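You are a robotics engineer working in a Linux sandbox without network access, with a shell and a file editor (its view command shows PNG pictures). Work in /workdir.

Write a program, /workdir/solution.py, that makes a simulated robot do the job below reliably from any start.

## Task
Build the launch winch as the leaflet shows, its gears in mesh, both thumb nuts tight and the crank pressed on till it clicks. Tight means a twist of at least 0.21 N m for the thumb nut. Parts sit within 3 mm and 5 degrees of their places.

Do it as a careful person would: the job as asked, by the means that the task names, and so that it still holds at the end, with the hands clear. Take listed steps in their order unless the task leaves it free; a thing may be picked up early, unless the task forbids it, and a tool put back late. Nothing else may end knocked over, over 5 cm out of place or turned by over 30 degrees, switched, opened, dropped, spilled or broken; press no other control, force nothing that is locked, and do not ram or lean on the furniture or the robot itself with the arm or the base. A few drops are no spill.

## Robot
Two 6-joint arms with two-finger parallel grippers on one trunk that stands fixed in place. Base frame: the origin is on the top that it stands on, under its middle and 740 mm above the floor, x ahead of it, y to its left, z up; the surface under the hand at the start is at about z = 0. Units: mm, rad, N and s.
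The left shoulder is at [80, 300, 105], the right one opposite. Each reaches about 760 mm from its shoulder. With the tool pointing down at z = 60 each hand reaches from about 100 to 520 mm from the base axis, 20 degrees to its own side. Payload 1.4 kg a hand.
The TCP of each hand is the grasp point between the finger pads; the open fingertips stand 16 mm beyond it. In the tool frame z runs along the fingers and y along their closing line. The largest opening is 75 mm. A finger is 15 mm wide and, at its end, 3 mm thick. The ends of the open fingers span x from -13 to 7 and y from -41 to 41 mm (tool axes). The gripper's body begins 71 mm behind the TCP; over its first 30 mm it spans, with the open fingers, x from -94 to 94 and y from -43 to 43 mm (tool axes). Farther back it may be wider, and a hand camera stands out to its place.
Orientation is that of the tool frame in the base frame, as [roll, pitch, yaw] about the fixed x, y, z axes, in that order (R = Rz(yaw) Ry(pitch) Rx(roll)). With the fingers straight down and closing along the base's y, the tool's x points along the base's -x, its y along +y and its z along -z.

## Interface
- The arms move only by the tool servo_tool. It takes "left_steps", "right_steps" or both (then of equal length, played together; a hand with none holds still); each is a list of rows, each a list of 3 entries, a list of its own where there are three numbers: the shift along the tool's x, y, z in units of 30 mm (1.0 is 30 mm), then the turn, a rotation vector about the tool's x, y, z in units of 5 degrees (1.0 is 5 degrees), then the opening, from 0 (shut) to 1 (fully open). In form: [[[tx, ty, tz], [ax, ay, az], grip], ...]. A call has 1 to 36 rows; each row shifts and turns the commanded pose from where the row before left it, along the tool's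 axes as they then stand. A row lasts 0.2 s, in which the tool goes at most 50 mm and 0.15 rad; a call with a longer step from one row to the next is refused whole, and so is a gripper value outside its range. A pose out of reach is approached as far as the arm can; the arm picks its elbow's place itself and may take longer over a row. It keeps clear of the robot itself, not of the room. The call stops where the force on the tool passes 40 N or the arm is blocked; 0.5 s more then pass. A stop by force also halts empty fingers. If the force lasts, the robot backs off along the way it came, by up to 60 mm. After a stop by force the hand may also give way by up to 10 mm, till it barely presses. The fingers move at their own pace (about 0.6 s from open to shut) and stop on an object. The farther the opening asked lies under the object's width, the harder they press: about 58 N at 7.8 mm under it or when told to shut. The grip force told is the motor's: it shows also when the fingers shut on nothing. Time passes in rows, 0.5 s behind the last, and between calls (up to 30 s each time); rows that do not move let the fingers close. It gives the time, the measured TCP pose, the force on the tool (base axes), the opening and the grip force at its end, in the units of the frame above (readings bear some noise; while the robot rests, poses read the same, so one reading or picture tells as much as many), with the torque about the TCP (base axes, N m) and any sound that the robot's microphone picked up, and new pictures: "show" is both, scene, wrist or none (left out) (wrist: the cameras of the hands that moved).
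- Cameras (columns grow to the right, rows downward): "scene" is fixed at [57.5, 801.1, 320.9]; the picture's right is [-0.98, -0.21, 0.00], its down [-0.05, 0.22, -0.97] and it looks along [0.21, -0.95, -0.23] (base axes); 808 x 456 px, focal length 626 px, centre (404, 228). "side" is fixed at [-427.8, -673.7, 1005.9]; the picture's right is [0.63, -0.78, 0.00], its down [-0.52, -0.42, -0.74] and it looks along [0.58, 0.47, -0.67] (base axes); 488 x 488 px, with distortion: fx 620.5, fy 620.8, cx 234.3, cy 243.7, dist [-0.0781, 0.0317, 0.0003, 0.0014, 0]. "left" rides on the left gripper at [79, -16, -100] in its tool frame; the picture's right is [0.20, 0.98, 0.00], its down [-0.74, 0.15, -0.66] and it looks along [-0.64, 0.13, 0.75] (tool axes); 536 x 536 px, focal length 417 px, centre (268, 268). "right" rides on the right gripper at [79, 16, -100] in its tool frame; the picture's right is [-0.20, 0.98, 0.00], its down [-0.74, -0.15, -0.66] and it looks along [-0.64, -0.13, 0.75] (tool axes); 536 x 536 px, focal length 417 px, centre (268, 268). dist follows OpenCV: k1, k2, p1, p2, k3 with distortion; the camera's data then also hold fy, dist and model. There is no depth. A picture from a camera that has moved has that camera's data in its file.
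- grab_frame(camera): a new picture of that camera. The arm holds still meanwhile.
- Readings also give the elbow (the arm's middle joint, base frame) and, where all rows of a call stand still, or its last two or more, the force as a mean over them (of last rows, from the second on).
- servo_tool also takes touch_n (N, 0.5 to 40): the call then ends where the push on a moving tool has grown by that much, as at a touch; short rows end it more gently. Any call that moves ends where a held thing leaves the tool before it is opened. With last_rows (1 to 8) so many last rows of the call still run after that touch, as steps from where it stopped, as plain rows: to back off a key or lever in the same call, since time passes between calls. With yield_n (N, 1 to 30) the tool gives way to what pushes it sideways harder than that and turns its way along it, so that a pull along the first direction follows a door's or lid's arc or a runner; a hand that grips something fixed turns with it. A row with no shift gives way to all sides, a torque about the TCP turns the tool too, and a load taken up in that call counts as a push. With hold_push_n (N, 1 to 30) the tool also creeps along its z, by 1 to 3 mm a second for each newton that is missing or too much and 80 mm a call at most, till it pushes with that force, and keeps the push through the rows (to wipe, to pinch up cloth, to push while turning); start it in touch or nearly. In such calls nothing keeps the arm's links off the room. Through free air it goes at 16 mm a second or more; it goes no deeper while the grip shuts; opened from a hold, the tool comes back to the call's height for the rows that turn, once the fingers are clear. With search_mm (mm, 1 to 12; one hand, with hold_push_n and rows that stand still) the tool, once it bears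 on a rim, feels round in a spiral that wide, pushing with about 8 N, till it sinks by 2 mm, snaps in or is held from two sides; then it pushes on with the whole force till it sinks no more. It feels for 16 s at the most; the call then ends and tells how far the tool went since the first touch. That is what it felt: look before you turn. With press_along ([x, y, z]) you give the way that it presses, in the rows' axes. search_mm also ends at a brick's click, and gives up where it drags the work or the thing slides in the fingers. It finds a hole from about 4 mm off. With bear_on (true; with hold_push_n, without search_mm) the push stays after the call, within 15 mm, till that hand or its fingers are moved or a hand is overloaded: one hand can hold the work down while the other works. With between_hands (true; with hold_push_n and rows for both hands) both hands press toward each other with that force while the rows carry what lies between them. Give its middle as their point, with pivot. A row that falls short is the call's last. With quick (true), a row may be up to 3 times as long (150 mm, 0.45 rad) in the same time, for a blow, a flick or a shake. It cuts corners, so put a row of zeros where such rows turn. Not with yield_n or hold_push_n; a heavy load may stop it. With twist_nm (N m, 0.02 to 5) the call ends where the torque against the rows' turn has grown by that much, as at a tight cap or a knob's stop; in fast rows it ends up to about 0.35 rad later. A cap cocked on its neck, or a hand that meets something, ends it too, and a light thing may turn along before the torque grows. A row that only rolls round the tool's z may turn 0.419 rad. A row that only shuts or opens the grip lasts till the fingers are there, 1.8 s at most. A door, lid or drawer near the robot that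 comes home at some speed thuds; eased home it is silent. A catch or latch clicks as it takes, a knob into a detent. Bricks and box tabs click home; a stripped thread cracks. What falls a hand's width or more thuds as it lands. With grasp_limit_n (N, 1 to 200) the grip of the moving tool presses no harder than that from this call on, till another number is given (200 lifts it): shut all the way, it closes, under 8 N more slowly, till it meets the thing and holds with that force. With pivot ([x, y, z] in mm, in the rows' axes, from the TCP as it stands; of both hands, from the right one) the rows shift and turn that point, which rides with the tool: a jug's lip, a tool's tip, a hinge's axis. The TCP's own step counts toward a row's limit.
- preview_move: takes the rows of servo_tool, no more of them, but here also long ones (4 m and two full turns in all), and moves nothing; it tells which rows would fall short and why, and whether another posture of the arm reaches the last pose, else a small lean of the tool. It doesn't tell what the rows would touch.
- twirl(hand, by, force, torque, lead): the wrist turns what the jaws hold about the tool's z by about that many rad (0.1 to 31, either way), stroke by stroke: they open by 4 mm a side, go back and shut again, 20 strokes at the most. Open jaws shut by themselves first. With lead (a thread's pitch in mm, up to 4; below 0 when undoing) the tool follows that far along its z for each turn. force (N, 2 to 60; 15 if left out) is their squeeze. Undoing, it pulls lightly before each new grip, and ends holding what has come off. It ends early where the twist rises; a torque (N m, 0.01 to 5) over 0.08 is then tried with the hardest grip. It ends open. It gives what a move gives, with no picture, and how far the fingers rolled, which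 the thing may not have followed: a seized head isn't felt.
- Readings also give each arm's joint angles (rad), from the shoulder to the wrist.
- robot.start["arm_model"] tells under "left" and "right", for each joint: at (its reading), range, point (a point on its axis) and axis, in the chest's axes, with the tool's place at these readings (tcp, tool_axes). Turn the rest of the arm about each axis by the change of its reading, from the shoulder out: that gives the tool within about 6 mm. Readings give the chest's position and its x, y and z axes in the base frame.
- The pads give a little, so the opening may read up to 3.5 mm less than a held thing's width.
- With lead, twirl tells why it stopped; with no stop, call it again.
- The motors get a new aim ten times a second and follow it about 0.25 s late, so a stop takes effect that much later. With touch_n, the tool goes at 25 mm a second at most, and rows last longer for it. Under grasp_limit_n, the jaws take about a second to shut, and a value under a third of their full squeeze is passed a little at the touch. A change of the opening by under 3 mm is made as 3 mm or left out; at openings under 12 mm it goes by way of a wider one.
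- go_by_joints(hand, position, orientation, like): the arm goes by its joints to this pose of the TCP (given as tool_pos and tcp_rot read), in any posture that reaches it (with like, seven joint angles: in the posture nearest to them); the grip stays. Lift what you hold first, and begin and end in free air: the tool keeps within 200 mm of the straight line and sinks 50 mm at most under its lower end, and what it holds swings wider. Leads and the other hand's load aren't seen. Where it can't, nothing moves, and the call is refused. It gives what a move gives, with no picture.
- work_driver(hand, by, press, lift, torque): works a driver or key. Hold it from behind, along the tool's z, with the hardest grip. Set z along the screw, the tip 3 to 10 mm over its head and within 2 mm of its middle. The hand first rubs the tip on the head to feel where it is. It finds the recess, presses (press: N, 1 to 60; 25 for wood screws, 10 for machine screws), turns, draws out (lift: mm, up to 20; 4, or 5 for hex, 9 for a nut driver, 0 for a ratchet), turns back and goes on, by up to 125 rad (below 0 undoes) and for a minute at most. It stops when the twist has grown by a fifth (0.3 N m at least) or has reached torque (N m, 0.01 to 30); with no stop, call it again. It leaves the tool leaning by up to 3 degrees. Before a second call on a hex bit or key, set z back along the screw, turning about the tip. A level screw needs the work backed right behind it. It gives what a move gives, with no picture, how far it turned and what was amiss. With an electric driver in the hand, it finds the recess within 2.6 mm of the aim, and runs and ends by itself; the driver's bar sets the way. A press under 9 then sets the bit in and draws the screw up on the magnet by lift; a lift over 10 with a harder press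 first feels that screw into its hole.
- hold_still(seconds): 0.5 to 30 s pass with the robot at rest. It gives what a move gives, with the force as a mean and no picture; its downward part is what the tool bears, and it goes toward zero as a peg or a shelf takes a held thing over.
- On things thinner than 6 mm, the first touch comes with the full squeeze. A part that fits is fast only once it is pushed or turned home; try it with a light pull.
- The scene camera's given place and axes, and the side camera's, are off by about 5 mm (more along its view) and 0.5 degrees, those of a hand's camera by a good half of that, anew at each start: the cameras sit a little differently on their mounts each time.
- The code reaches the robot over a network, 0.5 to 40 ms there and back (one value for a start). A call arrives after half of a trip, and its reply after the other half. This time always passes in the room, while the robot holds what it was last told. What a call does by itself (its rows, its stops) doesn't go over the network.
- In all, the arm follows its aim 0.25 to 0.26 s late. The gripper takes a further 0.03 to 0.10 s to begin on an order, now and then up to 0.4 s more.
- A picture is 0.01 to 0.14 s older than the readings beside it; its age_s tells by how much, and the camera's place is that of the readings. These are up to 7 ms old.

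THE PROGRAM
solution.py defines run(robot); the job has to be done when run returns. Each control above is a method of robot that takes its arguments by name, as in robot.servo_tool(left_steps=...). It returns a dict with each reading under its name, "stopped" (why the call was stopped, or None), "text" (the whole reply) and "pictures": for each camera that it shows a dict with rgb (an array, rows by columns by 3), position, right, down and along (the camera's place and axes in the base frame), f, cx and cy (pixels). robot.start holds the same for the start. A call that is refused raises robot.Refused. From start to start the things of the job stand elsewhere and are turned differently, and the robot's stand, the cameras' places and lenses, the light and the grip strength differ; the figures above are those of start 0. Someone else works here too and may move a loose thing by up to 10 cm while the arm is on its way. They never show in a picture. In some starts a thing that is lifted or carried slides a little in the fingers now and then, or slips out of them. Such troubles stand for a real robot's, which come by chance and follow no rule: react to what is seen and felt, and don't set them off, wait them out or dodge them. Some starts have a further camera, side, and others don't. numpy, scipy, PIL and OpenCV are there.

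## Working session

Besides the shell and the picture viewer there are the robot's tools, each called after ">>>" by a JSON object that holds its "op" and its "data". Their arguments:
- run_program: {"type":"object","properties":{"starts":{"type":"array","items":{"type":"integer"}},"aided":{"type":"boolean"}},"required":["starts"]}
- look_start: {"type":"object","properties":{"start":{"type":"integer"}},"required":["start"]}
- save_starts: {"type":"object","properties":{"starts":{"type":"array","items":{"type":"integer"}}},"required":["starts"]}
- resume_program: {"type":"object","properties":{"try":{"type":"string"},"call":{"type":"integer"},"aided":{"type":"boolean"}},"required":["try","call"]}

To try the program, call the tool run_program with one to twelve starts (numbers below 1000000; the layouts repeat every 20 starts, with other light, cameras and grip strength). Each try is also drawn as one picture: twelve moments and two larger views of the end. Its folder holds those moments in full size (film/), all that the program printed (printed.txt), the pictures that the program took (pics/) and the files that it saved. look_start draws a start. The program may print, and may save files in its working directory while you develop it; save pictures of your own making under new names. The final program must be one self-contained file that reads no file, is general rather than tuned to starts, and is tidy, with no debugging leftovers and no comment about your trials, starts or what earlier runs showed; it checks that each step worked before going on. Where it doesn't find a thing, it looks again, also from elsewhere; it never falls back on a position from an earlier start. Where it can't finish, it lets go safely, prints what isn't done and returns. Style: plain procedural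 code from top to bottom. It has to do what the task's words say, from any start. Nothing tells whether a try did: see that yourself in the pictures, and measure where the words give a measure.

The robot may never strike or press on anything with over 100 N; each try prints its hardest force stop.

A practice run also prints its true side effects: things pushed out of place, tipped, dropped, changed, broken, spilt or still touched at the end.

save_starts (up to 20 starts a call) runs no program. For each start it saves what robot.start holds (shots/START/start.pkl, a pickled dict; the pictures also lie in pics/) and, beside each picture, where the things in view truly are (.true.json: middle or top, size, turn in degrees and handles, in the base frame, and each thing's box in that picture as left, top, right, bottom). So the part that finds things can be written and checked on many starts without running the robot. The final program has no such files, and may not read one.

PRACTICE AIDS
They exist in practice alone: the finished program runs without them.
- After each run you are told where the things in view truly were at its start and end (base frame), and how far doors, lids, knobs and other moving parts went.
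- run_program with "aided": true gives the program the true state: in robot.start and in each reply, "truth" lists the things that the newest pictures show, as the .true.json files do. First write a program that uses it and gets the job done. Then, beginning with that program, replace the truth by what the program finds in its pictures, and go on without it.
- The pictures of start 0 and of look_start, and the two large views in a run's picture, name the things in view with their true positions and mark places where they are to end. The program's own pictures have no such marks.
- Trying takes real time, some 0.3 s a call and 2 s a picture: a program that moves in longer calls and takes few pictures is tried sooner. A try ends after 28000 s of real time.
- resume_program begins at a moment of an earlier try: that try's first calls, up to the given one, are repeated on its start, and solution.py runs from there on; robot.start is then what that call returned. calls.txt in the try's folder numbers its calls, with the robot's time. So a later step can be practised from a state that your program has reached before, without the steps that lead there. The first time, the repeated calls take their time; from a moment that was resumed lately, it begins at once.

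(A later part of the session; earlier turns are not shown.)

View /workdir/v/a.png

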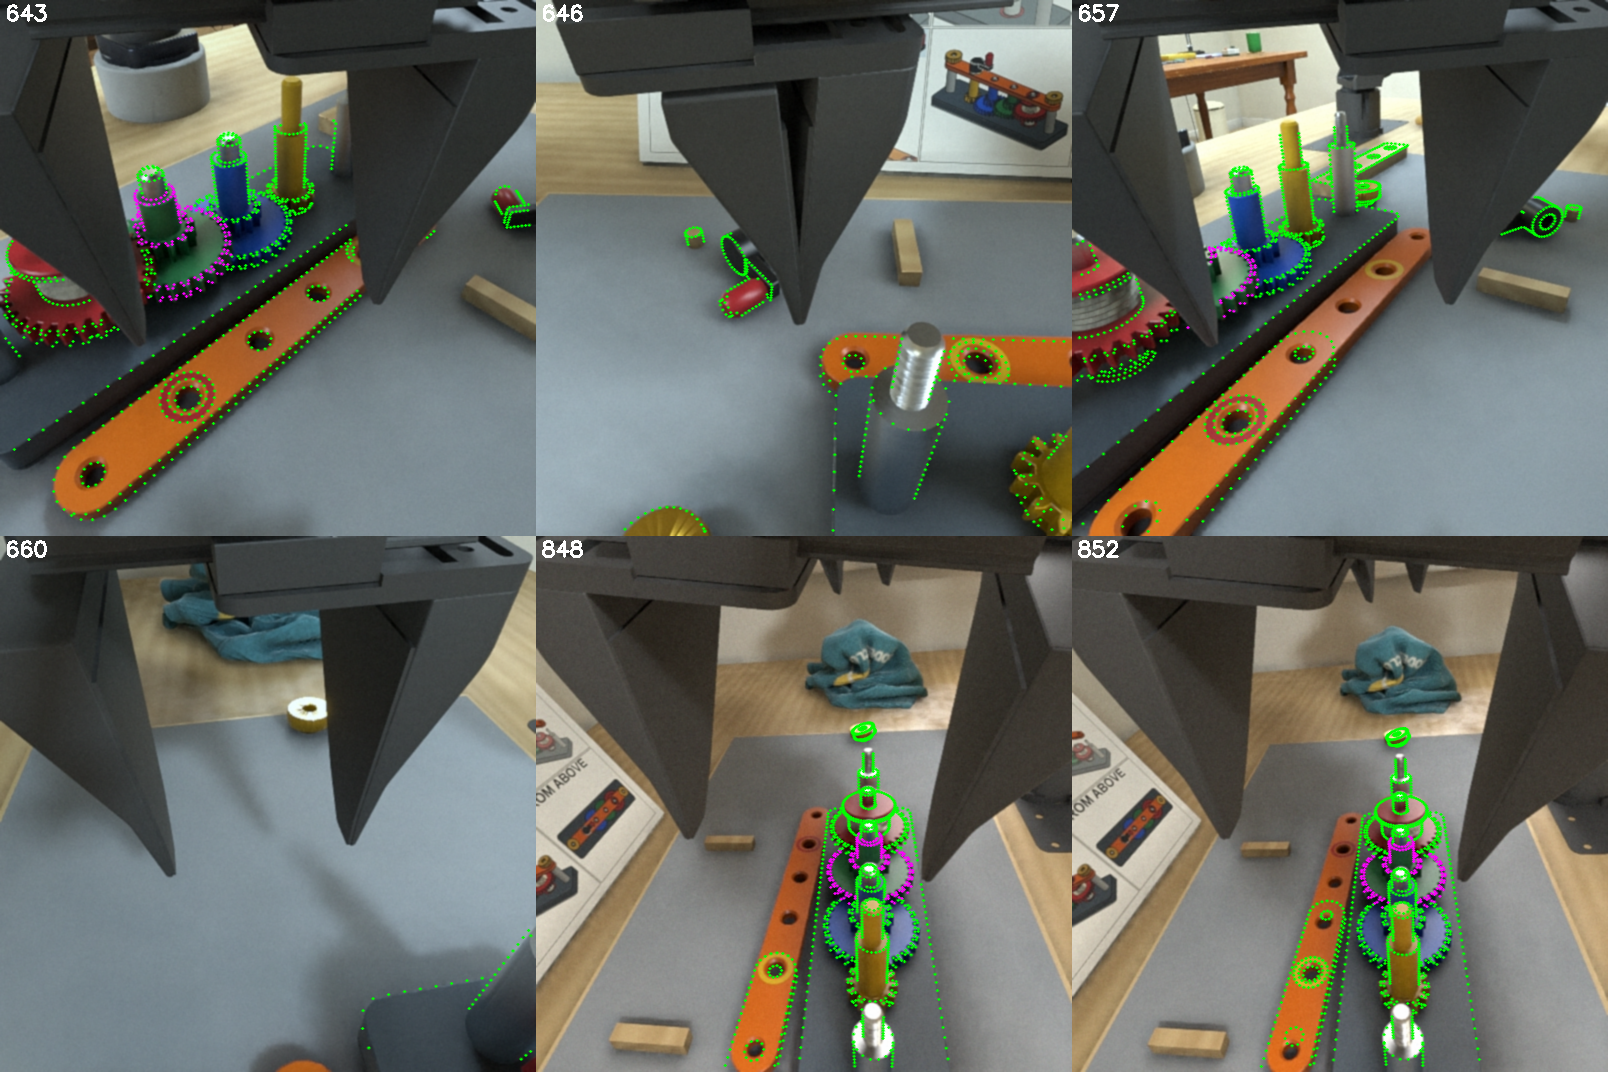

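```bash
cd /workdir && wc -l src/*.py && cat build.sh && cat src/g_parts.py
```

```text
   101 src/a_base.py
   171 src/b_shapes.py
   120 src/c_arm.py
   285 src/d_vision.py
   342 src/e_room.py
    50 src/f_find.py
   569 src/g_parts.py
   169 src/h_search.py
   273 src/i_plan.py
   236 src/j_hands.py
   168 src/k_fit.py
   103 src/l_fasten.py
   196 src/m_job.py
  2783 total
#!/bin/bash
# build.sh            -> final program ; build.sh x.py -> dev build
cd /workdir
python3 - "$@" <<'P'
import glob,sys
parts=[open(f).read().strip('\n') for f in sorted(glob.glob('src/[a-y]*.py'))]
if len(sys.argv)>1: parts+=[open(f).read() for f in ['dbg.py']+sys.argv[1:]]
open('solution.py','w').write('\n\n\n'.join(parts)+'\n')
P
python3 -m py_compile solution.py && wc -l solution.py
# ---------------------------------------------------------------- finding the parts

# The parts that a blob of each colour may belong to, and the blob's least and greatest area in square mm.
BLOBS = {'orange': (('bridge',), 900, 9000), 'blue': (('blue gear',), 400, 4500),
         'green': (('green gear',), 400, 4500), 'red': (('drum', 'crank'), 50, 4500),
         'yellow': (('nut', 'pinion'), 150, 2600), 'white': (('short spacer', 'tall spacer'), 50, 750)}
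COLOUR = {kind: colour for colour, (kinds, _, _) in BLOBS.items() for kind in kinds}
# The tilts, in degrees, at which a part may lie other than upright.
TILTS = {'pinion': (98,), 'short spacer': (90, 30), 'tall spacer': (90, 30), 'bridge': (90, 180),
         'blue gear': (15, 121, 180), 'green gear': (15, 128, 180), 'drum': (15, 120, 180), 'nut': (18, 48, 90, 180)}
# The crank's pitch and roll on either side, upright and nosed over; and on its back.
CRANK_RESTS = (((12, 92), (12, -92), (0, 0), (33.5, 0)), ((-40, 180),))
SURE, FAIR, LIKELY = 0.82, 0.72, 0.58
# The share of a part's edges that are black on black.
FAINT = {'crank': 0.12}
NEAR = 240.0


def balance_white(view):
    """Takes the mat's colour in a registered picture as this camera's grey."""
    spots = carry(board_pose(), at_height(grid(1, 0.04) * (BOARD_HALF - 12) + BOARD_MIDDLE, BOARD_TOP))
    pixels = project(view, view.camera, spots)
    pixels = pixels[in_sight(view, pixels) & (distance_to('frame', board_pose(), spots) > 25)]
    if len(pixels) > 80:
        view.arm.grey = np.median(np.log(sample(view.rgb, pixels[None])[0] + 8), axis=0)


def paints(view):
    """Which pixels have each of the parts' colours."""
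    red, green, blue = np.moveaxis(np.float32(np.log(view.rgb + 8) - view.arm.grey), 2, 0)
    warm, lime = red - green, green - blue
    light = cv2.morphologyEx(blue, cv2.MORPH_TOPHAT, np.ones((33, 33), np.uint8))
    masks = dict(blue=(warm < -0.3) & (lime < -0.35), green=(warm < -0.35) & (lime > 0.18),
                 red=(warm > 0.65) & (lime < 0.4), orange=(warm > 0.45) & (lime > 0.55),
                 yellow=(warm < 0.5) & (warm > -0.1) & (lime > 0.68),
                 white=(light > 0.25) & (blue > 0) & (np.abs(warm) < 0.13) & (np.abs(lime) < 0.2),
                 grey=(np.abs(warm) < 0.25) & (np.abs(lime) < 0.3),
                 black=(green < -0.7) & (np.abs(warm) < 0.3) & (np.abs(lime) < 0.35))
    return {colour: mask & ~view.mask for colour, mask in masks.items()}


def paint_hull(mask, view, T, corners, low, high):
    """Paints an upright prism with these corners into a mask, if it is in front of the camera."""
    points = carry(T, np.vstack([at_height(corners, low), at_height(corners, high)]))
    if carry(inverse(view.camera), points)[:, 2].min() > 10:
        fill(mask, hull(project(view, view.camera, points)))


def silhouette(view, kind, T):
    mask = np.zeros(view.size, np.uint8)
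    for p in solids(kind):
        paint_hull(mask, view, T, outline(p)[::2], p.low, p.high)
    return mask > 0


def grown(mask, by):
    return cv2.dilate(np.uint8(mask), np.ones((2 * by + 1, 2 * by + 1), np.uint8)) > 0


def covered_by(view, things):
    return np.any([view.mask] + [grown(silhouette(view, kind, T), 2) for kind, T in things if kind != 'frame'], axis=0)


def robot_mask(view):
    """Where the trunk, the arms' feet and the other arm are in a picture."""
    balls = [(*point, 60) for point in np.linspace((0, 0, 10), (-150, 0, 450), 12)]
    for arm in world.arms.values():
        tool, links, _ = chain(arm, joints_now(arm))
        corners = [links[0] * [1, 1, 0], *links[1:3 if arm is view.arm else None]]
        balls += [(*(corners[0] + (x, y, 0)), 28) for x in (-18, 18) for y in range(-90, 91, 30)]
        balls += [(*point, 48) for a, b in zip(corners, corners[1:]) for point in np.linspace(a, b, 8)]
        if arm is not view.arm:
            balls += [(*carry(tool, ball[:3]), ball[3] + 12) for ball in moving_balls(arm, opening_of(arm))[::3]]
    mask = np.zeros(view.size, np.uint8)
    for *point, radius in balls:
        depth = carry(inverse(view.camera), point)[2]
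        if depth > 1.5 * radius:
            cv2.circle(mask, np.int32(project(view, view.camera, point)).tolist(), int(radius * view.focal / depth), 1, -1)
    return mask > 0


def colour_match(view, kind, T, hidden):
    """The share of a part that has its colour, less the share of its surroundings that has it."""
    if kind not in COLOUR:
        return 1.0
    shape, paint = silhouette(view, kind, T), view.paints[COLOUR[kind]]
    halo = grown(shape, 5) & ~grown(shape, 2)
    if kind == 'crank':
        paint = paint | view.paints['black'] & shape
    inside, outside = ((paint & area & ~hidden).sum() / max((area & ~hidden).sum(), 20) for area in (shape, halo))
    if COLOUR[kind] == 'white':
        points = carry(T, skin(kind))
        top = 0.8 * points[points[:, 2] > points[:, 2].max() - 3] + 0.2 * carry(T, middle_of(kind))
        top[:, 2] += 0.1 * np.ptp(points[:, 2])
        inside = sample(np.float32(paint), project(view, view.camera, top)[None]).mean()
    if kind == 'bridge':
        inside -= wrong_rings(view, T, hidden)
    return inside - 2 * outside


def wrong_rings(view, T, hidden):
    """How ill the colours round the bridge's holes suit a pose: the top has a yellow ring and a red one, the underside none."""
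    top = carry(inverse(T), view.camera[:3, 3])[2] > 4
    places = HOLES[0], HOLES[3], HOLES[0] - 20, HOLES[3] + 20
    rings = project(view, view.camera, [carry(T, at_height(outline(ring(9.4, 0, (0, y))), 8 * top)) for y in places])
    shown = in_sight(view, rings) & (sample(np.float32(hidden), rings) < 0.5)
    orange, yellow = (sample(np.float32(view.paints[colour]), rings) * shown for colour in ('orange', 'yellow'))
    if top:
        return 0.6 * orange[0].mean() + yellow[1].mean()
    return 1.5 * ((shown - orange)[:2] * orange[2:]).mean(1).max() + 2 * yellow.mean(1).max() + 0.6 * (shown[:2].mean(1).max() < 0.5)


def middle_of(kind):
    return np.array([0, 0, max(p.high for p in solids(kind)) / 2])


def place_of(part):
    return carry(part.pose, middle_of(part.kind))


def is_level(T):
    return abs(T[2, 2]) > np.cos(4 * DEG)


def bearers(things):
    """The broad solids that stand level and so may bear a part, each with its pose."""
    return [(p, T) for kind, T in [('mat', board_pose()), *things] if T[2, 2] > np.cos(4 * DEG)
            for p in solids(kind) if p.radius + p.half.max() > 14.5]


def landings(view, kind, T, others):
    """The poses along the line of sight at which a part rests on the table or on top of something, the highest first."""
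    ray, points = unit(carry(T, middle_of(kind)) - view.camera[:3, 3]), carry(T, skin(kind))
    fall, broad = max(-ray[2], 0.05), bearers(others)
    slides = [(points[:, 2].min() - board_pose()[2, 3] - 0.4) / fall]
    for p, at in broad:
        ways = (points[:, 2] - at[2, 3] - p.high - 0.6) / fall
        meets = (side_distance(p, carry(inverse(at), points + ways[:, None] * ray)) < 1.5) & (ways < slides[0])
        if meets.any():
            slides.append(ways[meets].min())
    slides = np.sort(slides)
    free = np.diff(slides, prepend=-np.inf) > 4
    for p, at in broad:
        local = carry(inverse(at), points + slides[:, None, None] * ray)
        free &= ~((side_distance(p, local) < -2) & (local[..., 2] > p.low - 1) & (local[..., 2] < p.high - 2)).any(1)
    return [shifted(T, slide * ray) for slide in (slides[free] if free.any() else slides[:1])]


def laid(view, kind, T, others):
    """The nearest pose along the line of sight at which a part rests on something."""
    return min(landings(view, kind, T, others), key=lambda landing: abs(landing[2, 3] - T[2, 3]))


def rests(kind, lot):
    """The ways in which a part may lie: lot 0 has the usual ones, lot 1 the rarer, lot 2 chance ones, as if it leant on something."""
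    step = 15 if kind in ('crank', 'bridge', 'pinion') else 30
    headings = [spin(Z, yaw) for yaw in np.arange(0, 360, step) * DEG]
    if lot == 2 and kind == 'bridge':
        return [turn @ pose(turn=tilt) for turn in headings for tilt in world.chance.normal(0, (0.15, 0.4, 0), (30, 3))]
    if lot == 2:
        return [pose(turn=turn) for turn in Rotation.random(1500 if kind == 'crank' else 400, world.chance).as_rotvec()]
    if kind == 'crank':
        return [turn @ spin(Y, pitch * DEG) @ spin(X, roll * DEG) for turn in headings for pitch, roll in CRANK_RESTS[lot]]
    level = headings if kind == 'bridge' else headings[:1]
    return [turn @ spin(Y, tilt * DEG) for tilt in TILTS[kind] for turn in (headings if tilt < 180 else level)] if lot else level


def footprint(view, mask):
    """A mask's middle on the ground, and a complex number whose angle is twice its heading and whose size tells how slim it is."""
    spots = on_level(view, np.argwhere(mask[::2, ::2])[:, ::-1] * 2, 20)
    middle = spots.mean(0)
    around = (spots - middle) @ [1, 1j, 0]
    return middle, (around ** 2).sum() / (np.abs(around) ** 2 + 1e-9).sum()


def guesses_at(view, kind, turns, blob, others, hidden):
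    """A part in the likeliest of these orientations, resting where its colour covers a blob."""
    pixel, (middle, slimness), starts, guesses = np.argwhere(blob).mean(0)[::-1], footprint(view, blob), [], []
    all_painted = kind != 'crank' and COLOUR[kind] != 'white'
    for turn in turns:
        anchor = np.array([KNOB, 0, 29]) if kind == 'crank' else middle_of(kind) * (1 if all_painted or not is_level(turn) else 1.8)
        spot = on_level(view, pixel, BOARD_TOP + carry(turn, anchor)[2] - carry(turn, skin(kind))[:, 2].min())
        starts += landings(view, kind, pose(spot) @ turn @ pose(-anchor), others)
    for T in starts:
        overlap = colour_match(view, kind, T, hidden) if kind == 'crank' else 0.0
        for _ in range(3 * all_painted):
            shape = silhouette(view, kind, T) & ~hidden
            overlap = (shape & blob).sum() / (shape | blob).sum()
            if overlap < 0.15:
                break
            at, slim = footprint(view, shape)
            swing = np.angle(slimness / slim) / 2 * (abs(slimness) > 0.7 and (kind == 'bridge' or not is_level(T)))
            T = laid(view, kind, shifted(turned_about(T, at, np.clip(swing, -0.1, 0.1) * Z), middle - at), others)
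        guesses.append((overlap, T))
    guesses.sort(key=lambda guess: -guess[0])
    poses = [T for _, T in guesses[:6 if all_painted else 20 if kind == 'crank' else None]]
    if kind == 'bridge' and poses:
        return [poses[0] @ spin(Z, turn) @ pose(along * Y) for turn in (0, np.pi) for along in range(-100, 101, 5)]
    return poses


def in_own_axes(T, spread):
    """The covariance, in a pose's own axes, for shifts and turns of this spread along the base's."""
    R = np.kron(np.eye(2), T[:3, :3])
    return R.T @ np.diag(np.square(spread)) @ R


def teeth_of(kind):
    return [p.teeth for p in SHAPES[kind] if p.teeth]


def matched(view, kind, poses, others, reach):
    """These poses, each shifted to where its edges show best; the best first."""
    trials = []
    for T in poses:
        points, ways = visible_edges(view, view.camera, kind, T, others)
        if len(points) > 12:
            score, moved = best_shift(view, inverse(view.camera) @ T, points, ways, reach, max(1.0, reach / 6))
            trials.append((score, shifted(T, carry(view.camera @ moved, middle_of(kind)) - carry(T, middle_of(kind)))))
    return [T for _, T in sorted(trials, key=lambda trial: -trial[0])]


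def fit_part(view, kind, T, doubt, others, centre=None):
    """Fits a part's edges, trying each way that its teeth may stand. Gives its pose and the share of edges found."""
    def sights(at):
        return [(view, view.camera, *visible_edges(view, view.camera, kind, at, others))]

    teeth = teeth_of(kind)
    rounds = [np.arange(-2, 3) / 5 / teeth[0], np.arange(-3, 4) / 28][:len(teeth)] if teeth else [np.zeros(1)]
    centre, found = T if centre is None else centre, 0.0
    for turns, reach, reaches in zip(rounds, (2, 0), ((4, 3, 2, 2), (2, 2))):
        for start in matched(view, kind, [T @ spin(Z, 2 * np.pi * turn) for turn in turns], others, reach)[:1]:
            turn = spin(Z, offset(centre, start)[5] if teeth else 0)
            R = np.kron(np.eye(2), turn[:3, :3])
            centre, doubt = centre @ turn, R.T @ doubt @ R
            T, _, found = fit_edges(sights, start, doubt, reaches, centre)
    return T, found


def share_shown(view, kind, T, others):
    """How much of a part is in the picture and not hidden."""
    points = carry(T, skin(kind))
    shown = in_sight(view, project(view, view.camera, points))
    for other, at in others:
        shown &= ~hidden_by(other, at, view.camera[:3, 3], points + 1.5 * Z, 0.5)
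    return shown.mean()


def steady(kind, T, others):
    """Whether a part's weight lies over the points where it touches something."""
    points = carry(T, skin(kind))
    gaps = np.min([points[:, 2] - ground_at(points)] + [distance_to(other, at, points) for other, at in others], axis=0)
    feet = points[gaps < max(gaps.min(), 0) + 3.5, :2]
    return cv2.pointPolygonTest(hull(feet), tuple(points[:, :2].mean(0)), True) > -5


def mottling(view, T, hidden):
    """How sharply the tone changes across a nut's top: that is plain, unless the nut lies collar up."""
    pixels = project(view, view.camera, [carry(T, at_height(outline(ring(radius, 0)), 13.6)) for radius in range(6, 12)])
    shown = (in_sight(view, pixels) & (sample(np.float32(hidden), pixels) < 0.5)).all(0)
    steps = np.abs(np.diff(np.log(sample(view.rgb, pixels).sum(2) + 24), axis=0)).max(0)
    return steps[shown].sum() / max(shown.sum(), 20)


def oddness(view, kind, T, others, hidden):
    """What speaks against a fitted part: a wrong colour or face, little of it in sight, no support, something in its place."""
    lying = laid(view, kind, T, others)
    core = 0.7 * carry(T, skin(kind)) + 0.3 * carry(T, middle_of(kind))
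    built = [('frame', board_pose())] + [(part.kind, part.pose) for part in world.parts if part.fixed]
    return (0.8 * max(0.65 - colour_match(view, kind, T, hidden), 0)
            + 0.7 * max((0.3 if kind == 'bridge' else 0.6) - share_shown(view, kind, T, others), 0)
            + 0.02 * min(abs(T[2, 3] - lying[2, 3]), 6) + 0.04 * (T[2, 2] < np.cos(4 * DEG)) + 0.12 * (not steady(kind, lying, others))
< truncated lines 298-337 >
...e(spot)[None], np.zeros((1, 4)))[0] > margin
            and all(np.linalg.norm((spot - arm.points[0])[:2]) > 60 for arm in world.arms.values()))


def blobs_of(view, colour, least, most, taken):
    """The blobs of a colour that are of this size, near enough, and not explained yet."""
    paint = cv2.morphologyEx(np.uint8(view.paints[colour]), cv2.MORPH_CLOSE, np.ones((3, 3), np.uint8))
    count, labels, stats, pixels = cv2.connectedComponentsWithStats(paint)
    for label in np.argsort(-stats[1:, cv2.CC_STAT_AREA]) + 1:
        spot = on_level(view, pixels[label], 20)
        away, size = spot - view.camera[:3, 3], stats[label, cv2.CC_STAT_AREA]
        area = size * ((away @ view.camera[:3, 2]) / view.focal) ** 2 * (unit(away) @ view.camera[:3, 2])
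        if size > 40 and least < area < most and within_bounds(view, spot, 450, -12) and taken[labels == label].mean() < 0.6:
            yield labels == label, area


def new_part(kind, T, merit=LIKELY, view=0, distance=500.0):
    """A loose part, with how well, in which picture and from how far it was seen."""
    return SimpleNamespace(kind=kind, pose=T, fixed=False, step=None, merit=merit, view=view, distance=distance)


def note_part(view, merit, kind, T):
    """Enters a find in the list of parts, unless it was seen better before."""
    find = new_part(kind, T, merit, view.number, np.linalg.norm(carry(T, middle_of(kind)) - view.camera[:3, 3]))
    same = [part for part in world.parts if not part.fixed and COLOUR.get(part.kind) == COLOUR.get(kind)
            and np.linalg.norm(place_of(part) - place_of(find)) < (60 if kind == 'bridge' else 18)]
    if not same:
        world.parts.append(find)
    elif find.distance < NEAR or find.merit - find.distance / 1000 > same[0].merit - same[0].distance / 1000:
        vars(same[0]).update(vars(find))
    else:
        same[0].view = view.number


def loose_parts(kind):
    return [part for part in world.parts if part.kind == kind and not part.fixed]


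def forget(part):
    world.parts = [other for other in world.parts if other is not part]


def gone_astray(kind, spot):
    """Notes that a part may now lie anyhow, somewhere near this spot."""
    world.astray.add(kind)
    world.missed = spot


def plainly_shown(view, part):
    """Whether a part's place is in the picture, near, and not hidden."""
    share = share_shown(view, part.kind, part.pose, things_in(view, but=part))
    return share > (0.4 if part.kind == 'bridge' else 0.8) and np.linalg.norm(place_of(part) - view.camera[:3, 3]) < 330


def see_parts(view):
    """Brings the list of loose parts up to date with a picture."""
    taken = robot_mask(view)
    for colour, (kinds, least, most) in BLOBS.items():
        loose = [part for part in world.parts if not part.fixed and part.kind in kinds]
        others = [(kind, T) for kind, T in things_in(view) if not any(T is part.pose for part in loose)]
        hidden = covered_by(view, others) | frame_marks(view)
        explained = taken | hidden
        for blob, area in blobs_of(view, colour, least, most, explained):
            fitting = [kind for kind in kinds if colour != 'red' or (kind == 'drum') == (area > 450)]
            merit, kind, T = fit_blob(view, fitting, blob, others, hidden)
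            if merit > LIKELY:
                note_part(view, merit, kind, T)
                explained |= grown(silhouette(view, kind, T), 3)
            else:
                view.puzzles.append((fitting, on_level(view, np.argwhere(blob).mean(0)[::-1], 20)))
        for part in loose:
            if part.view != view.number and plainly_shown(view, part):
                nearer = np.linalg.norm(place_of(part) - view.camera[:3, 3]) < part.distance
                if colour_match(view, part.kind, part.pose, hidden) < 0.15 or nearer and part.merit < 0.7:
                    forget(part)
    if 'crank' in world.astray and not loose_parts('crank'):
        view.puzzles += [(['crank'], on_level(view, np.argwhere(blob).mean(0)[::-1], 20))
                         for blob, _ in blobs_of(view, 'black', 300, 1100, taken | covered_by(view, things_in(view)) | frame_marks(view))]


def frame_marks(view):
    """Where the frame's rings, posts and label are in a picture."""
    mask = np.zeros(view.size, np.uint8)
    marks = [prism(15, PLATE_TOP, PLATE_TOP, (0, y)) for y in HOLES[::3]] + [prism(9, PLATE_TOP, STUD_TOP, (0, y)) for y in POSTS]
    for p in marks + [prism(0.5, BOARD_TOP + 3, PLATE_TOP - 2, (-36, 0), (0, 55))]:
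        paint_hull(mask, view, board_pose(), outline(p), p.low, p.high)
    return mask > 0


def stands_at(view, kind, T, others, play=0.6):
    """Fits a part that should stand at this pose, held at its foot. Gives its pose and its merit."""
    T, found = fit_part(view, kind, T, np.diag(np.r_[play, play, 1.5, 2 * DEG, 2 * DEG, 8 * DEG] ** 2), others)
    return T, found + FAINT.get(kind, 0) - 0.25 * np.clip(0.5 - colour_match(view, kind, T, covered_by(view, others)), 0, 0.5)


def check_place(view, part):
    """Whether a fitted part shows in its place; if so, its pose is updated."""
    T, merit = stands_at(view, part.kind, part.pose, things_in(view, but=part))
    good = merit > 0.55 and abs(T[2, 3] - part.pose[2, 3]) < (4.0 if part.kind in ('nut', 'crank') else 2.5)
    if good:
        part.pose, part.merit = T, merit
    return good


def see_axles(view):
    """Checks the holes of the rack for axles."""
    for at in RACK:
        T = board_pose() @ pose((*at, BOARD_TOP))
        there = [part for part in loose_parts('axle') if np.linalg.norm(place_of(part) - carry(T, middle_of('axle'))) < 8]
        part = there[0] if there else new_part('axle', T)
        distance = np.linalg.norm(place_of(part) - view.camera[:3, 3])
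        others = things_in(view, but=part)
        shown, every = visible_edges(view, view.camera, 'axle', T, others)[0], edges_of('axle', T, view.camera[:3, 3])[0]
        if distance < 300 and len(shown) > 0.4 * len(every):
            T, merit = stands_at(view, 'axle', T, others, 0.6 if view.registered else 2.0)
            if merit > 0.7:
                note_part(view, merit, 'axle', T)
            elif merit < 0.4 and view.registered:
                forget(part)


def in_rack(part):
    return is_level(part.pose) and min(np.linalg.norm(carry(inverse(board_pose()), place_of(part))[:2] - RACK, axis=1)) < 8


def grey_bars(view, free):
    """Where bars of an axle's size, streaked lengthwise, show on the ground: middles and headings, the clearest first."""
    middle = on_level(view, view.centre, 20)
    pixels = project(view, view.camera, middle + at_height(grid(250, 1), 0).reshape(501, 501, 3))
    free = sample(np.float32(free), pixels) * in_sight(view, pixels)
    level, finds = np.dstack([sample(view.tones.mean(2), pixels), free]), []
    for yaw in np.arange(0, 180, 6):
        turn = cv2.getRotationMatrix2D((250, 250), float(yaw), 1)
        tones, free = cv2.split(cv2.warpAffine(level, turn, (501, 501)))
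        free = cv2.erode(free, np.ones((3, 9)))
        across, along = (np.abs(cv2.blur(np.gradient(tones, axis=axis), (9, 1))) for axis in (0, 1))
        streaks = np.clip((across - 2 * along - 0.03) / 0.15, 0, 1) * free
        inner, outer = (cv2.blur(streaks, size) / np.maximum(cv2.blur(free, size), 0.6) for size in ((64, 11), (96, 27)))
        score = inner - 0.9 * outer
        for row, column in np.argwhere((score == cv2.dilate(score, np.ones((21, 41)))) & (score > 0.2)):
            x, y = cv2.invertAffineTransform(turn) @ (column, row, 1) - 250
            finds.append((score[row, column], middle + (x, y, 0), yaw * DEG))
    bars = []
    for _, spot, yaw in sorted(finds, key=lambda find: -find[0]):
        if all(np.linalg.norm(spot - other) > 25 for other, _ in bars) and within_bounds(view, spot, 380, 10):
            bars.append((spot, yaw))
    return bars


def board_lines(view):
    """Where the sides of the frame's plate, of the rack and of the board are in a picture."""
    mask, eye = np.zeros(view.size, np.uint8), carry(inverse(board_pose()), view.camera[:3, 3])
    for p in (PLATE, RACK_BAR, BOARD, BORDER):
        corners = outline(p)
        for a, b in zip(corners, np.roll(corners, -1, 0)):
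            facing = np.cross(np.r_[b - a, 0], Z)[:2] @ (eye[:2] - a) > 0
            stops = np.linspace(a, b, 2 + int(np.linalg.norm(b - a) / 40))
            for ends in zip(stops, stops[1:]):
                paint_hull(mask, view, board_pose(), ends, p.low if facing else p.high, p.high)
    return grown(mask, 3)


def rod_scores(view, middle, axis, across, hidden):
    """For shifts along and across an axle, how much its length is streaked alike, and what is beside and past it not."""
    pixels = project(view, view.camera, middle + np.arange(-80, 81, 2)[:, None, None] * axis + np.arange(-21, 22)[:, None] * across)
    shown = np.float32(cv2.erode(np.uint8(in_sight(view, pixels) & (sample(np.float32(hidden), pixels) < 0.5)), np.ones((1, 3))))
    slopes = np.gradient(sample(view.tones, pixels), axis=1) * shown[..., None]

    def stretch(values, first, last):
        return values[np.arange(25, 56) + np.arange(first, last + 1)[:, None]].mean(0)

    def band(values, width=13):
        return cv2.blur(np.float32(values), (width, 1))[:, 13:-13] * width + 1e-6

    def likeness(first, last, if_hidden):
        like = (stretch(slopes, first, last) * body).sum(2) + if_hidden * power * (1 - stretch(shown, first, last))
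        return np.clip(np.abs(band(like)) / band(power), 0, 1)

    share = stretch(shown, -15, 15) + 1e-3
    body = stretch(slopes, -15, 15) / share[..., None]
    power = (body ** 2).sum(2)
    ends = likeness(-16, -12, 0.7) - likeness(-24, -19, 0.3), likeness(12, 16, 0.7) - likeness(19, 24, 0.3)
    alike = band(power) / band(stretch(slopes ** 2, -15, 15).sum(2) / share)
    alone = band(power) / (band(power, 27) + 0.6)
    ridge = 1 - np.linalg.norm(band(body), axis=2) / band(np.sqrt(power))
    grey = band(stretch(sample(np.float32(view.paints['grey']), pixels), -15, 15), 7) / 7
    return (np.maximum(0.75 * np.min(ends, 0) + 0.25 * np.max(ends, 0), 0) * alike * alone
            * np.clip([ridge / 0.7, grey / 0.6, band(share) / 8, band(share) / 8], 0, 1).prod(0))


def likeliest_rod(view, T, hidden):
    """The best score for an axle near this pose, and its pose then."""
    middle, trials = carry(T, middle_of('axle')), []
    for swing in np.arange(-12, 13, 2) * DEG:
        at = turned_about(T, middle, swing * Z)
        across = unit(np.cross(at[:3, 2], middle - view.camera[:3, 3]))
        scores = rod_scores(view, middle, at[:3, 2], across, hidden)
        i, j = np.unravel_index(scores.argmax(), scores.shape)
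        trials.append((scores.max(), shifted(at, (2 * i - 30) * at[:3, 2] + (j - 8) * across)))
    return max(trials, key=lambda trial: trial[0])


def tilted_rods(view, T, others):
    """Poses in which an axle looks much as in this one, but leans on something."""
    ends, eye, poses = carry(T, [0 * Z, 70 * Z]), view.camera[:3, 3], []
    for tilt in (-24, -14, 14, 24):
        foot, head = eye + (ends - eye) * (1 + np.array([[1], [-1]]) * 35 * np.sin(tilt * DEG) / (eye[2] - ends[:, 2:]))
        at = aligned(shifted(T, (foot + head) / 2 - 35 * unit(head - foot) - ends[0]), unit(head - foot))
        poses += [rest for rest in landings(view, 'axle', at, others) if steady('axle', rest, others)]
    return poses


def standing_rods(view, hidden):
    """The poses at which the sides and the top of an axle that stands on its end show best."""
    eye = view.camera[:3, 3]
    spots = on_level(view, view.centre, 40) + at_height(grid(180, 1.5), 0).reshape(241, 241, 3)
    spots[..., 2] = ground_at(spots) + (PLATE_TOP - BOARD_TOP) * (side_distance(PLATE, carry(inverse(board_pose()), spots)) < -2)
    outward = unit((spots - eye) * [1, 1, 0])
    across, tones, free = np.cross(outward, Z), view.tones.mean(2), np.float32(view.paints['grey'] & ~hidden)

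    def step(height, way):
        inner, outer = (project(view, view.camera, spots + height * Z + radius * way) for radius in (4.2, 6.0))
        return (sample(tones, inner) - sample(tones, outer)) * sample(free, inner) * in_sight(view, outer)

    sides = [np.mean([np.clip(step(height, side * across), -1, 1) for height in range(8, 69, 10)], axis=0) for side in (1, -1)]
    top = np.mean([np.clip(step(69, np.cos(a) * outward + np.sin(a) * across), -1, 1) for a in np.arange(-2, 3) * 0.5], axis=0)
    score = np.float32(np.abs([*sides, top]).prod(0))
    peaks = np.argwhere((score == cv2.dilate(score, np.ones((9, 9)))) & (score > 0.02))
    return [pose(spots[tuple(peak)]) for peak in sorted(peaks, key=lambda peak: -score[tuple(peak)])[:5]]


def see_stray_axles(view):
    """Looks for axles that lie or stand outside the rack."""
    strays = [part for part in loose_parts('axle') if not in_rack(part)]
    others = [(kind, T) for kind, T in things_in(view) if not any(T is part.pose for part in strays)]
    hidden = covered_by(view, others) | frame_marks(view) | robot_mask(view) | board_lines(view)
    for T in standing_rods(view, covered_by(view, others) | robot_mask(view)):
        T, merit = stands_at(view, 'axle', T, others, 1.5)
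        if merit > 0.72 and within_bounds(view, T[:3, 3], 330, 18) and distance_to('frame', board_pose(), carry(T, [30 * Z]))[0] > 4:
            note_part(view, merit, 'axle', T)
            hidden |= grown(silhouette(view, 'axle', T), 4)
    guesses = [(0.15, part.pose) for part in strays if part.view != view.number]
    for spot, yaw in grey_bars(view, view.paints['grey'] & ~hidden)[:12]:
        guesses.append((0, laid(view, 'axle', pose(spot) @ spin(Z, yaw) @ pose(-35 * X, 90 * DEG * Y), others)))
        if abs(wrapped(heading(spot - view.camera[:3, 3]) - yaw, np.pi)) < 10 * DEG:
            guesses += [(-0.1, T) for T in landings(view, 'axle', pose(spot - 35 * Z), others)]
    finds = [(bonus, *likeliest_rod(view, T, hidden)) for bonus, T in guesses]
    for bonus, score, T in sorted(finds, key=lambda find: -find[1] - min(find[0], 0)):
        shape, T = silhouette(view, 'axle', T), laid(view, 'axle', T, others)
        if score + bonus > 0.33 and within_bounds(view, carry(T, middle_of('axle')), 400, 18) and hidden[shape].mean() < 0.55:
            near = np.linalg.norm(T[:3, 3] - view.camera[:3, 3]) < NEAR + 35
            ways = [T] + (tilted_rods(view, T, others) if near and not is_level(T) else [])
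            merit, _, fitted = max((fit_lying(view, 'axle', [rest], others, hidden, 6) for rest in ways), key=lambda fit: fit[0])
            note_part(view, 0.4 + 0.6 * score, 'axle', fitted if merit > 0.55 else T)
            hidden |= grown(shape, 4)
    for part in strays:
        if part.view != view.number and plainly_shown(view, part) and np.linalg.norm(place_of(part) - view.camera[:3, 3]) < part.distance + 30:
            forget(part)
```

```bash
cd /workdir && sed -n 232,285p src/g_parts.py; cat src/h_search.py
```

```text
        for start in matched(view, kind, [T @ spin(Z, 2 * np.pi * turn) for turn in turns], others, reach)[:1]:
            turn = spin(Z, offset(centre, start)[5] if teeth else 0)
            R = np.kron(np.eye(2), turn[:3, :3])
            centre, doubt = centre @ turn, R.T @ doubt @ R
            T, _, found = fit_edges(sights, start, doubt, reaches, centre)
    return T, found


def share_shown(view, kind, T, others):
    """How much of a part is in the picture and not hidden."""
    points = carry(T, skin(kind))
    shown = in_sight(view, project(view, view.camera, points))
    for other, at in others:
        shown &= ~hidden_by(other, at, view.camera[:3, 3], points + 1.5 * Z, 0.5)
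    return shown.mean()


def steady(kind, T, others):
    """Whether a part's weight lies over the points where it touches something."""
    points = carry(T, skin(kind))
    gaps = np.min([points[:, 2] - ground_at(points)] + [distance_to(other, at, points) for other, at in others], axis=0)
    feet = points[gaps < max(gaps.min(), 0) + 3.5, :2]
    return cv2.pointPolygonTest(hull(feet), tuple(points[:, :2].mean(0)), True) > -5


def mottling(view, T, hidden):
    """How sharply the tone changes across a nut's top: that is plain, unless the nut lies collar up."""
    pixels = project(view, view.camera, [carry(T, at_height(outline(ring(radius, 0)), 13.6)) for radius in range(6, 12)])
    shown = (in_sight(view, pixels) & (sample(np.float32(hidden), pixels) < 0.5)).all(0)
    steps = np.abs(np.diff(np.log(sample(view.rgb, pixels).sum(2) + 24), axis=0)).max(0)
    return steps[shown].sum() / max(shown.sum(), 20)


def oddness(view, kind, T, others, hidden):
    """What speaks against a fitted part: a wrong colour or face, little of it in sight, no support, something in its place."""
    lying = laid(view, kind, T, others)
    core = 0.7 * carry(T, skin(kind)) + 0.3 * carry(T, middle_of(kind))
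    built = [('frame', board_pose())] + [(part.kind, part.pose) for part in world.parts if part.fixed]
    return (0.8 * max(0.65 - colour_match(view, kind, T, hidden), 0)
            + 0.7 * max((0.3 if kind == 'bridge' else 0.6) - share_shown(view, kind, T, others), 0)
            + 0.02 * min(abs(T[2, 3] - lying[2, 3]), 6) + 0.04 * (T[2, 2] < np.cos(4 * DEG)) + 0.12 * (not steady(kind, lying, others))
            + 0.3 * any(distance_to(other, at, core).min() < -3 for other, at in built)
            + (np.clip(2 * mottling(view, T, hidden) - 0.38, 0, 0.35) if kind == 'nut' and T[2, 2] > 0.8 else 0))


def fit_lying(view, kind, poses, others, hidden, reach):
    """The best of these guesses for a part on the ground, fitted: its merit, kind and pose."""
    fits, (height, lean) = [(0.0, kind, None)], (1.5, 0.3 * DEG) if view.registered else (3.5, 1.0 * DEG)
    for T in matched(view, kind, poses, others, reach)[:3]:
        for rank, tilt in enumerate((lean,) if is_level(T) else (2 * DEG, 8 * DEG, 8 * DEG)):
            lying = laid(view, kind, aligned(T, np.sign(T[2, 2]) * Z) if is_level(T) else T, others)
            T, found = fit_part(view, kind, lying, in_own_axes(lying, (4, 4, height, tilt, tilt, 8 * DEG)), others)
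            if found > 0.4:
                fits.append((found + FAINT.get(kind, 0) - oddness(view, kind, T, others, hidden) - 0.015 * rank, kind, T))
# ---------------------------------------------------------------- looking about

# How far the tool leans, how high over a point it is and how far short of it, for a close look.
CLOSE_LOOKS = ((4, 60, 25), (4, 90, 45), (20, 70, 30), (32, 80, 40), (-10, 90, 50), (10, 130, 80), (25, 130, 100))


def outlooks(arm):
    """High poses from which the hand's camera overlooks the table."""
    tools = []
    for swing in SIDE[arm.hand] * np.arange(-100, 41, 20) * DEG:
        for radius, height, lean in ((230, 180, 0), (260, 210, 15), (330, 145, 0), (370, 175, 15), (450, 140, 20)):
            spot = arm.points[0] * [1, 1, 0] + (radius * np.cos(swing), radius * np.sin(swing), height)
            tools += [pose(spot) @ tool_turn(swing, lean * DEG) @ spin(Z, roll * DEG) for roll in (-105, -70, -35, 0, 35, 70, 105)]
    tools = np.array(tools)
    joints = readings_for(arm, tools)
    fitting = leeway(arm, joints) > JOINT_MARGIN
    return tools[fitting][free_room(arm, joints[fitting]) > 25]


def spots_in_sight(view, camera, spots):
    """Which of these spots the camera shows near enough, with room round them: a frame's, till that is found."""
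    away, span = spots - camera[:3, 3], 18 if world.board_found else 85
    seen = (np.linalg.norm(away, axis=1) < 400) & (unit(away)[:, 2] < -0.45) & (away @ camera[:3, 2] > 50)
    for shift in ((18, span, 0), (18, -span, 0), (-18, span, 0), (-18, -span, 0), (0, 0, 40)):
        seen &= in_sight(view, project(view, camera, spots + shift))
    return seen


def best_outlook(spots, weights, arms):
    """The arm and the pose that show most of the weighted spots, for little travel."""
    options = []
    for arm in arms:
        now = tool_now(arm)
        for tool in outlooks(arm):
            camera = tool @ camera_mount(arm)
            nearness = 1.4 - np.linalg.norm(spots - camera[:3, 3], axis=1) / 500
            shown = (weights * nearness)[spots_in_sight(arm.lens, camera, spots)].sum()
            way = np.linalg.norm(tool[:3, 3] - now[:3, 3]) + 150 * np.linalg.norm(offset(now, tool)[3:]) + 300 * arm.parked
            options.append((shown / (1 + way / 1500 + setback(arm, tool[None])[0]) * world.chance.uniform(0.85, 1), arm, tool))
    return max(options, key=lambda option: option[0])[1:]


def look_over(spots, weights, arms=None):
    """Takes the picture that shows most of the weighted spots, and lowers the weights of those it shows."""
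    arm, tool = best_outlook(spots, weights, arms or world.arms.values())
    weights[spots_in_sight(arm.lens, tool @ camera_mount(arm), spots)] *= 0.08
    travel(arm, tool, FULL_OPENING)
    return look(arm)


def table_spots():
    """Spots on the table where a part may lie."""
    spots = at_height(grid(700, 20), 10)
    spots = spots[(spots[:, 0] > -30) & (spots[:, 0] < 560)]
    if world.board_found:
        spots = spots[room_in_bounds(np.array([pose(spot) for spot in spots]), np.zeros((1, 4))) > -10]
    return spots


def frame_hint(picture):
    """Roughly where the frame stands, going by the orange bridge beside it in the fixed camera's picture."""
    view = SimpleNamespace(focal=picture['f'], centre=np.array([picture['cx'], picture['cy']]))
    spots = np.dstack([*np.meshgrid(np.arange(200, 480, 4), np.arange(-500, 500, 4)), np.full((250, 70), 25)])
    pixels = project(view, axes_pose([picture['right'], picture['down'], picture['along']], picture['position']), spots)
    red, green, blue = np.moveaxis(np.log(sample(np.float32(picture['rgb']), pixels) + 8), 2, 0)
    orange = (red - green > 0.55) & (green - blue > 0.5) & (np.abs(pixels - view.centre) < view.centre).all(-1)
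    bar = cv2.GaussianBlur(np.float32(orange), (0, 0), sigmaX=3, sigmaY=22, borderType=cv2.BORDER_CONSTANT)
    return spots.reshape(-1, 3)[bar.argmax()] - BRIDGE_REST


def get_bearings():
    """Finds the board, and lets each camera see the frame well so that its arm's model is corrected."""
    spots = table_spots()
    weights = np.exp(-((spots[:, 0] - 280) / 130) ** 2 - (spots[:, 1] / 400) ** 2)
    weights += 30 * np.exp(-(np.linalg.norm(spots - frame_hint(world.robot.start['pictures']['scene']), axis=1) / 40) ** 2)
    for _ in range(24):
        if not world.board_found:
            look_over(spots, weights)
    if not world.board_found:
        raise Trouble('the frame is not to be found')
    if not loose_parts('bridge'):
        world.parts.append(new_part('bridge', board_pose() @ pose(BRIDGE_REST)))
    for arm in sorted(world.arms.values(), key=lambda arm: arm.parked):
        marks = [(0, y, PLATE_TOP) for y in (*HOLES, *HOLES[::3], *POSTS)]
        weights, good = np.ones(len(marks)), 0
        for _ in range(6):
            if good < 2:
                good += look_over(carry(board_pose(), marks), weights, [arm]).registered
                weights += 0.1 * world.chance.random(len(marks))


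def likely_spots():
    """The spots on the table, weighted by how near to the board they are."""
    spots = table_spots()
    margin = np.abs(carry(inverse(board_pose()), spots)[:, :2] - BOARD_MIDDLE) - BOARD_HALF
    return spots, np.exp(-(np.maximum(margin.max(1), 0) / 90) ** 2)


def survey():
    """Looks the board and its surroundings over, so that all that stands there is known."""
    spots, weights = likely_spots()
    for _ in range(10):
        if weights.mean() > 0.09:
            look_over(spots, weights)


def look_closely(point):
    """Takes a picture of a point from near by; gives None if no hand gets there."""
    options = []
    for arm in world.arms.values():
        tools = np.array([pose(point + up * Z) @ tool_turn(yaw, lean * DEG) @ pose(aside * X) for yaw in ANY_WAY
                          for lean, up, aside in CLOSE_LOOKS])
        joints = readings_for(arm, tools)
        fitting = leeway(arm, joints) > JOINT_MARGIN
        for tool, room in zip(tools[fitting], free_room(arm, joints[fitting]) if fitting.any() else ()):
            eye = (tool @ camera_mount(arm))[:3, 3]
            hidden = any(hidden_by(kind, T, eye, point[None], 3.0)[0] for kind, T in obstacles() if np.linalg.norm(T[:3, 3] - point) > 30)
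            if room > 18:
                cost = np.linalg.norm(eye - point) / 100 + hidden + 0.3 * arm.parked + setback(arm, tool[None])[0] + world.chance.uniform(0, 0.5)
                options.append((cost + 0.2 * np.linalg.norm(offset(tool_now(arm), tool)[3:]), arm, tool))
    if not options:
        return None
    _, arm, tool = min(options, key=lambda option: option[0])
    travel(arm, tool, FULL_OPENING)
    return look(arm)


def inspect(part):
    """Looks closely at a part that was seen from afar, and forgets it if it isn't there."""
    view = look_closely(place_of(part))
    if not view or view.number != part.view:
        forget(part)
    part.distance = min(part.distance, NEAR)


def tries_at(part):
    """How often the present step has gone for a part in this one's place."""
    return sum(np.linalg.norm(place_of(part) - spot) < 25 for spot in world.tried)


def promise(part):
    return part.merit - 0.08 * tries_at(part)


def locate(kind, toward):
    """A loose part of this kind, the nearer to this point the better; looks about for one if none is known."""
    spots, weights = likely_spots()
    if world.missed is not None:
        weights += 12 * np.exp(-(np.linalg.norm((spots - world.missed)[:, :2], axis=1) / 90) ** 2)
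    if kind == 'axle' and kind not in world.astray:
        weights += 8 * (np.linalg.norm(spots - carry(board_pose(), (*RACK[1], 0)), axis=1) < 60)
    for looks in range(30):
        strayed = kind == 'axle' and kind in world.astray and sum(part.kind == kind for part in world.parts) < 3
        likely = [part for part in loose_parts(kind) if part.merit > SURE or promise(part) > 0.45 - 0.04 * looks]
        if likely and not (strayed and looks < 5):
            part = max(likely, key=lambda part: promise(part) - part.distance / 1500 - np.linalg.norm(place_of(part) - toward) / 1000)
            world.tried.append(place_of(part))
            return part
        twins = [part for part in world.parts if not part.fixed and part.distance > NEAR and 'spacer' in part.kind]
        if twins and 'spacer' in kind:
            inspect(twins[0])
            continue
        if looks > 2:
            world.astray.add(kind)
        weights += 0.02 * weights.max() * (looks % 10 == 9)
        puzzles = [spot for kinds, spot in look_over(spots, weights).puzzles if kind in kinds]
        if puzzles and kind in world.astray and all(promise(part) < 0.45 for part in loose_parts(kind)):
            look_closely(world.chance.choice(puzzles))
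    raise Trouble(f'no {kind} is to be found')
```

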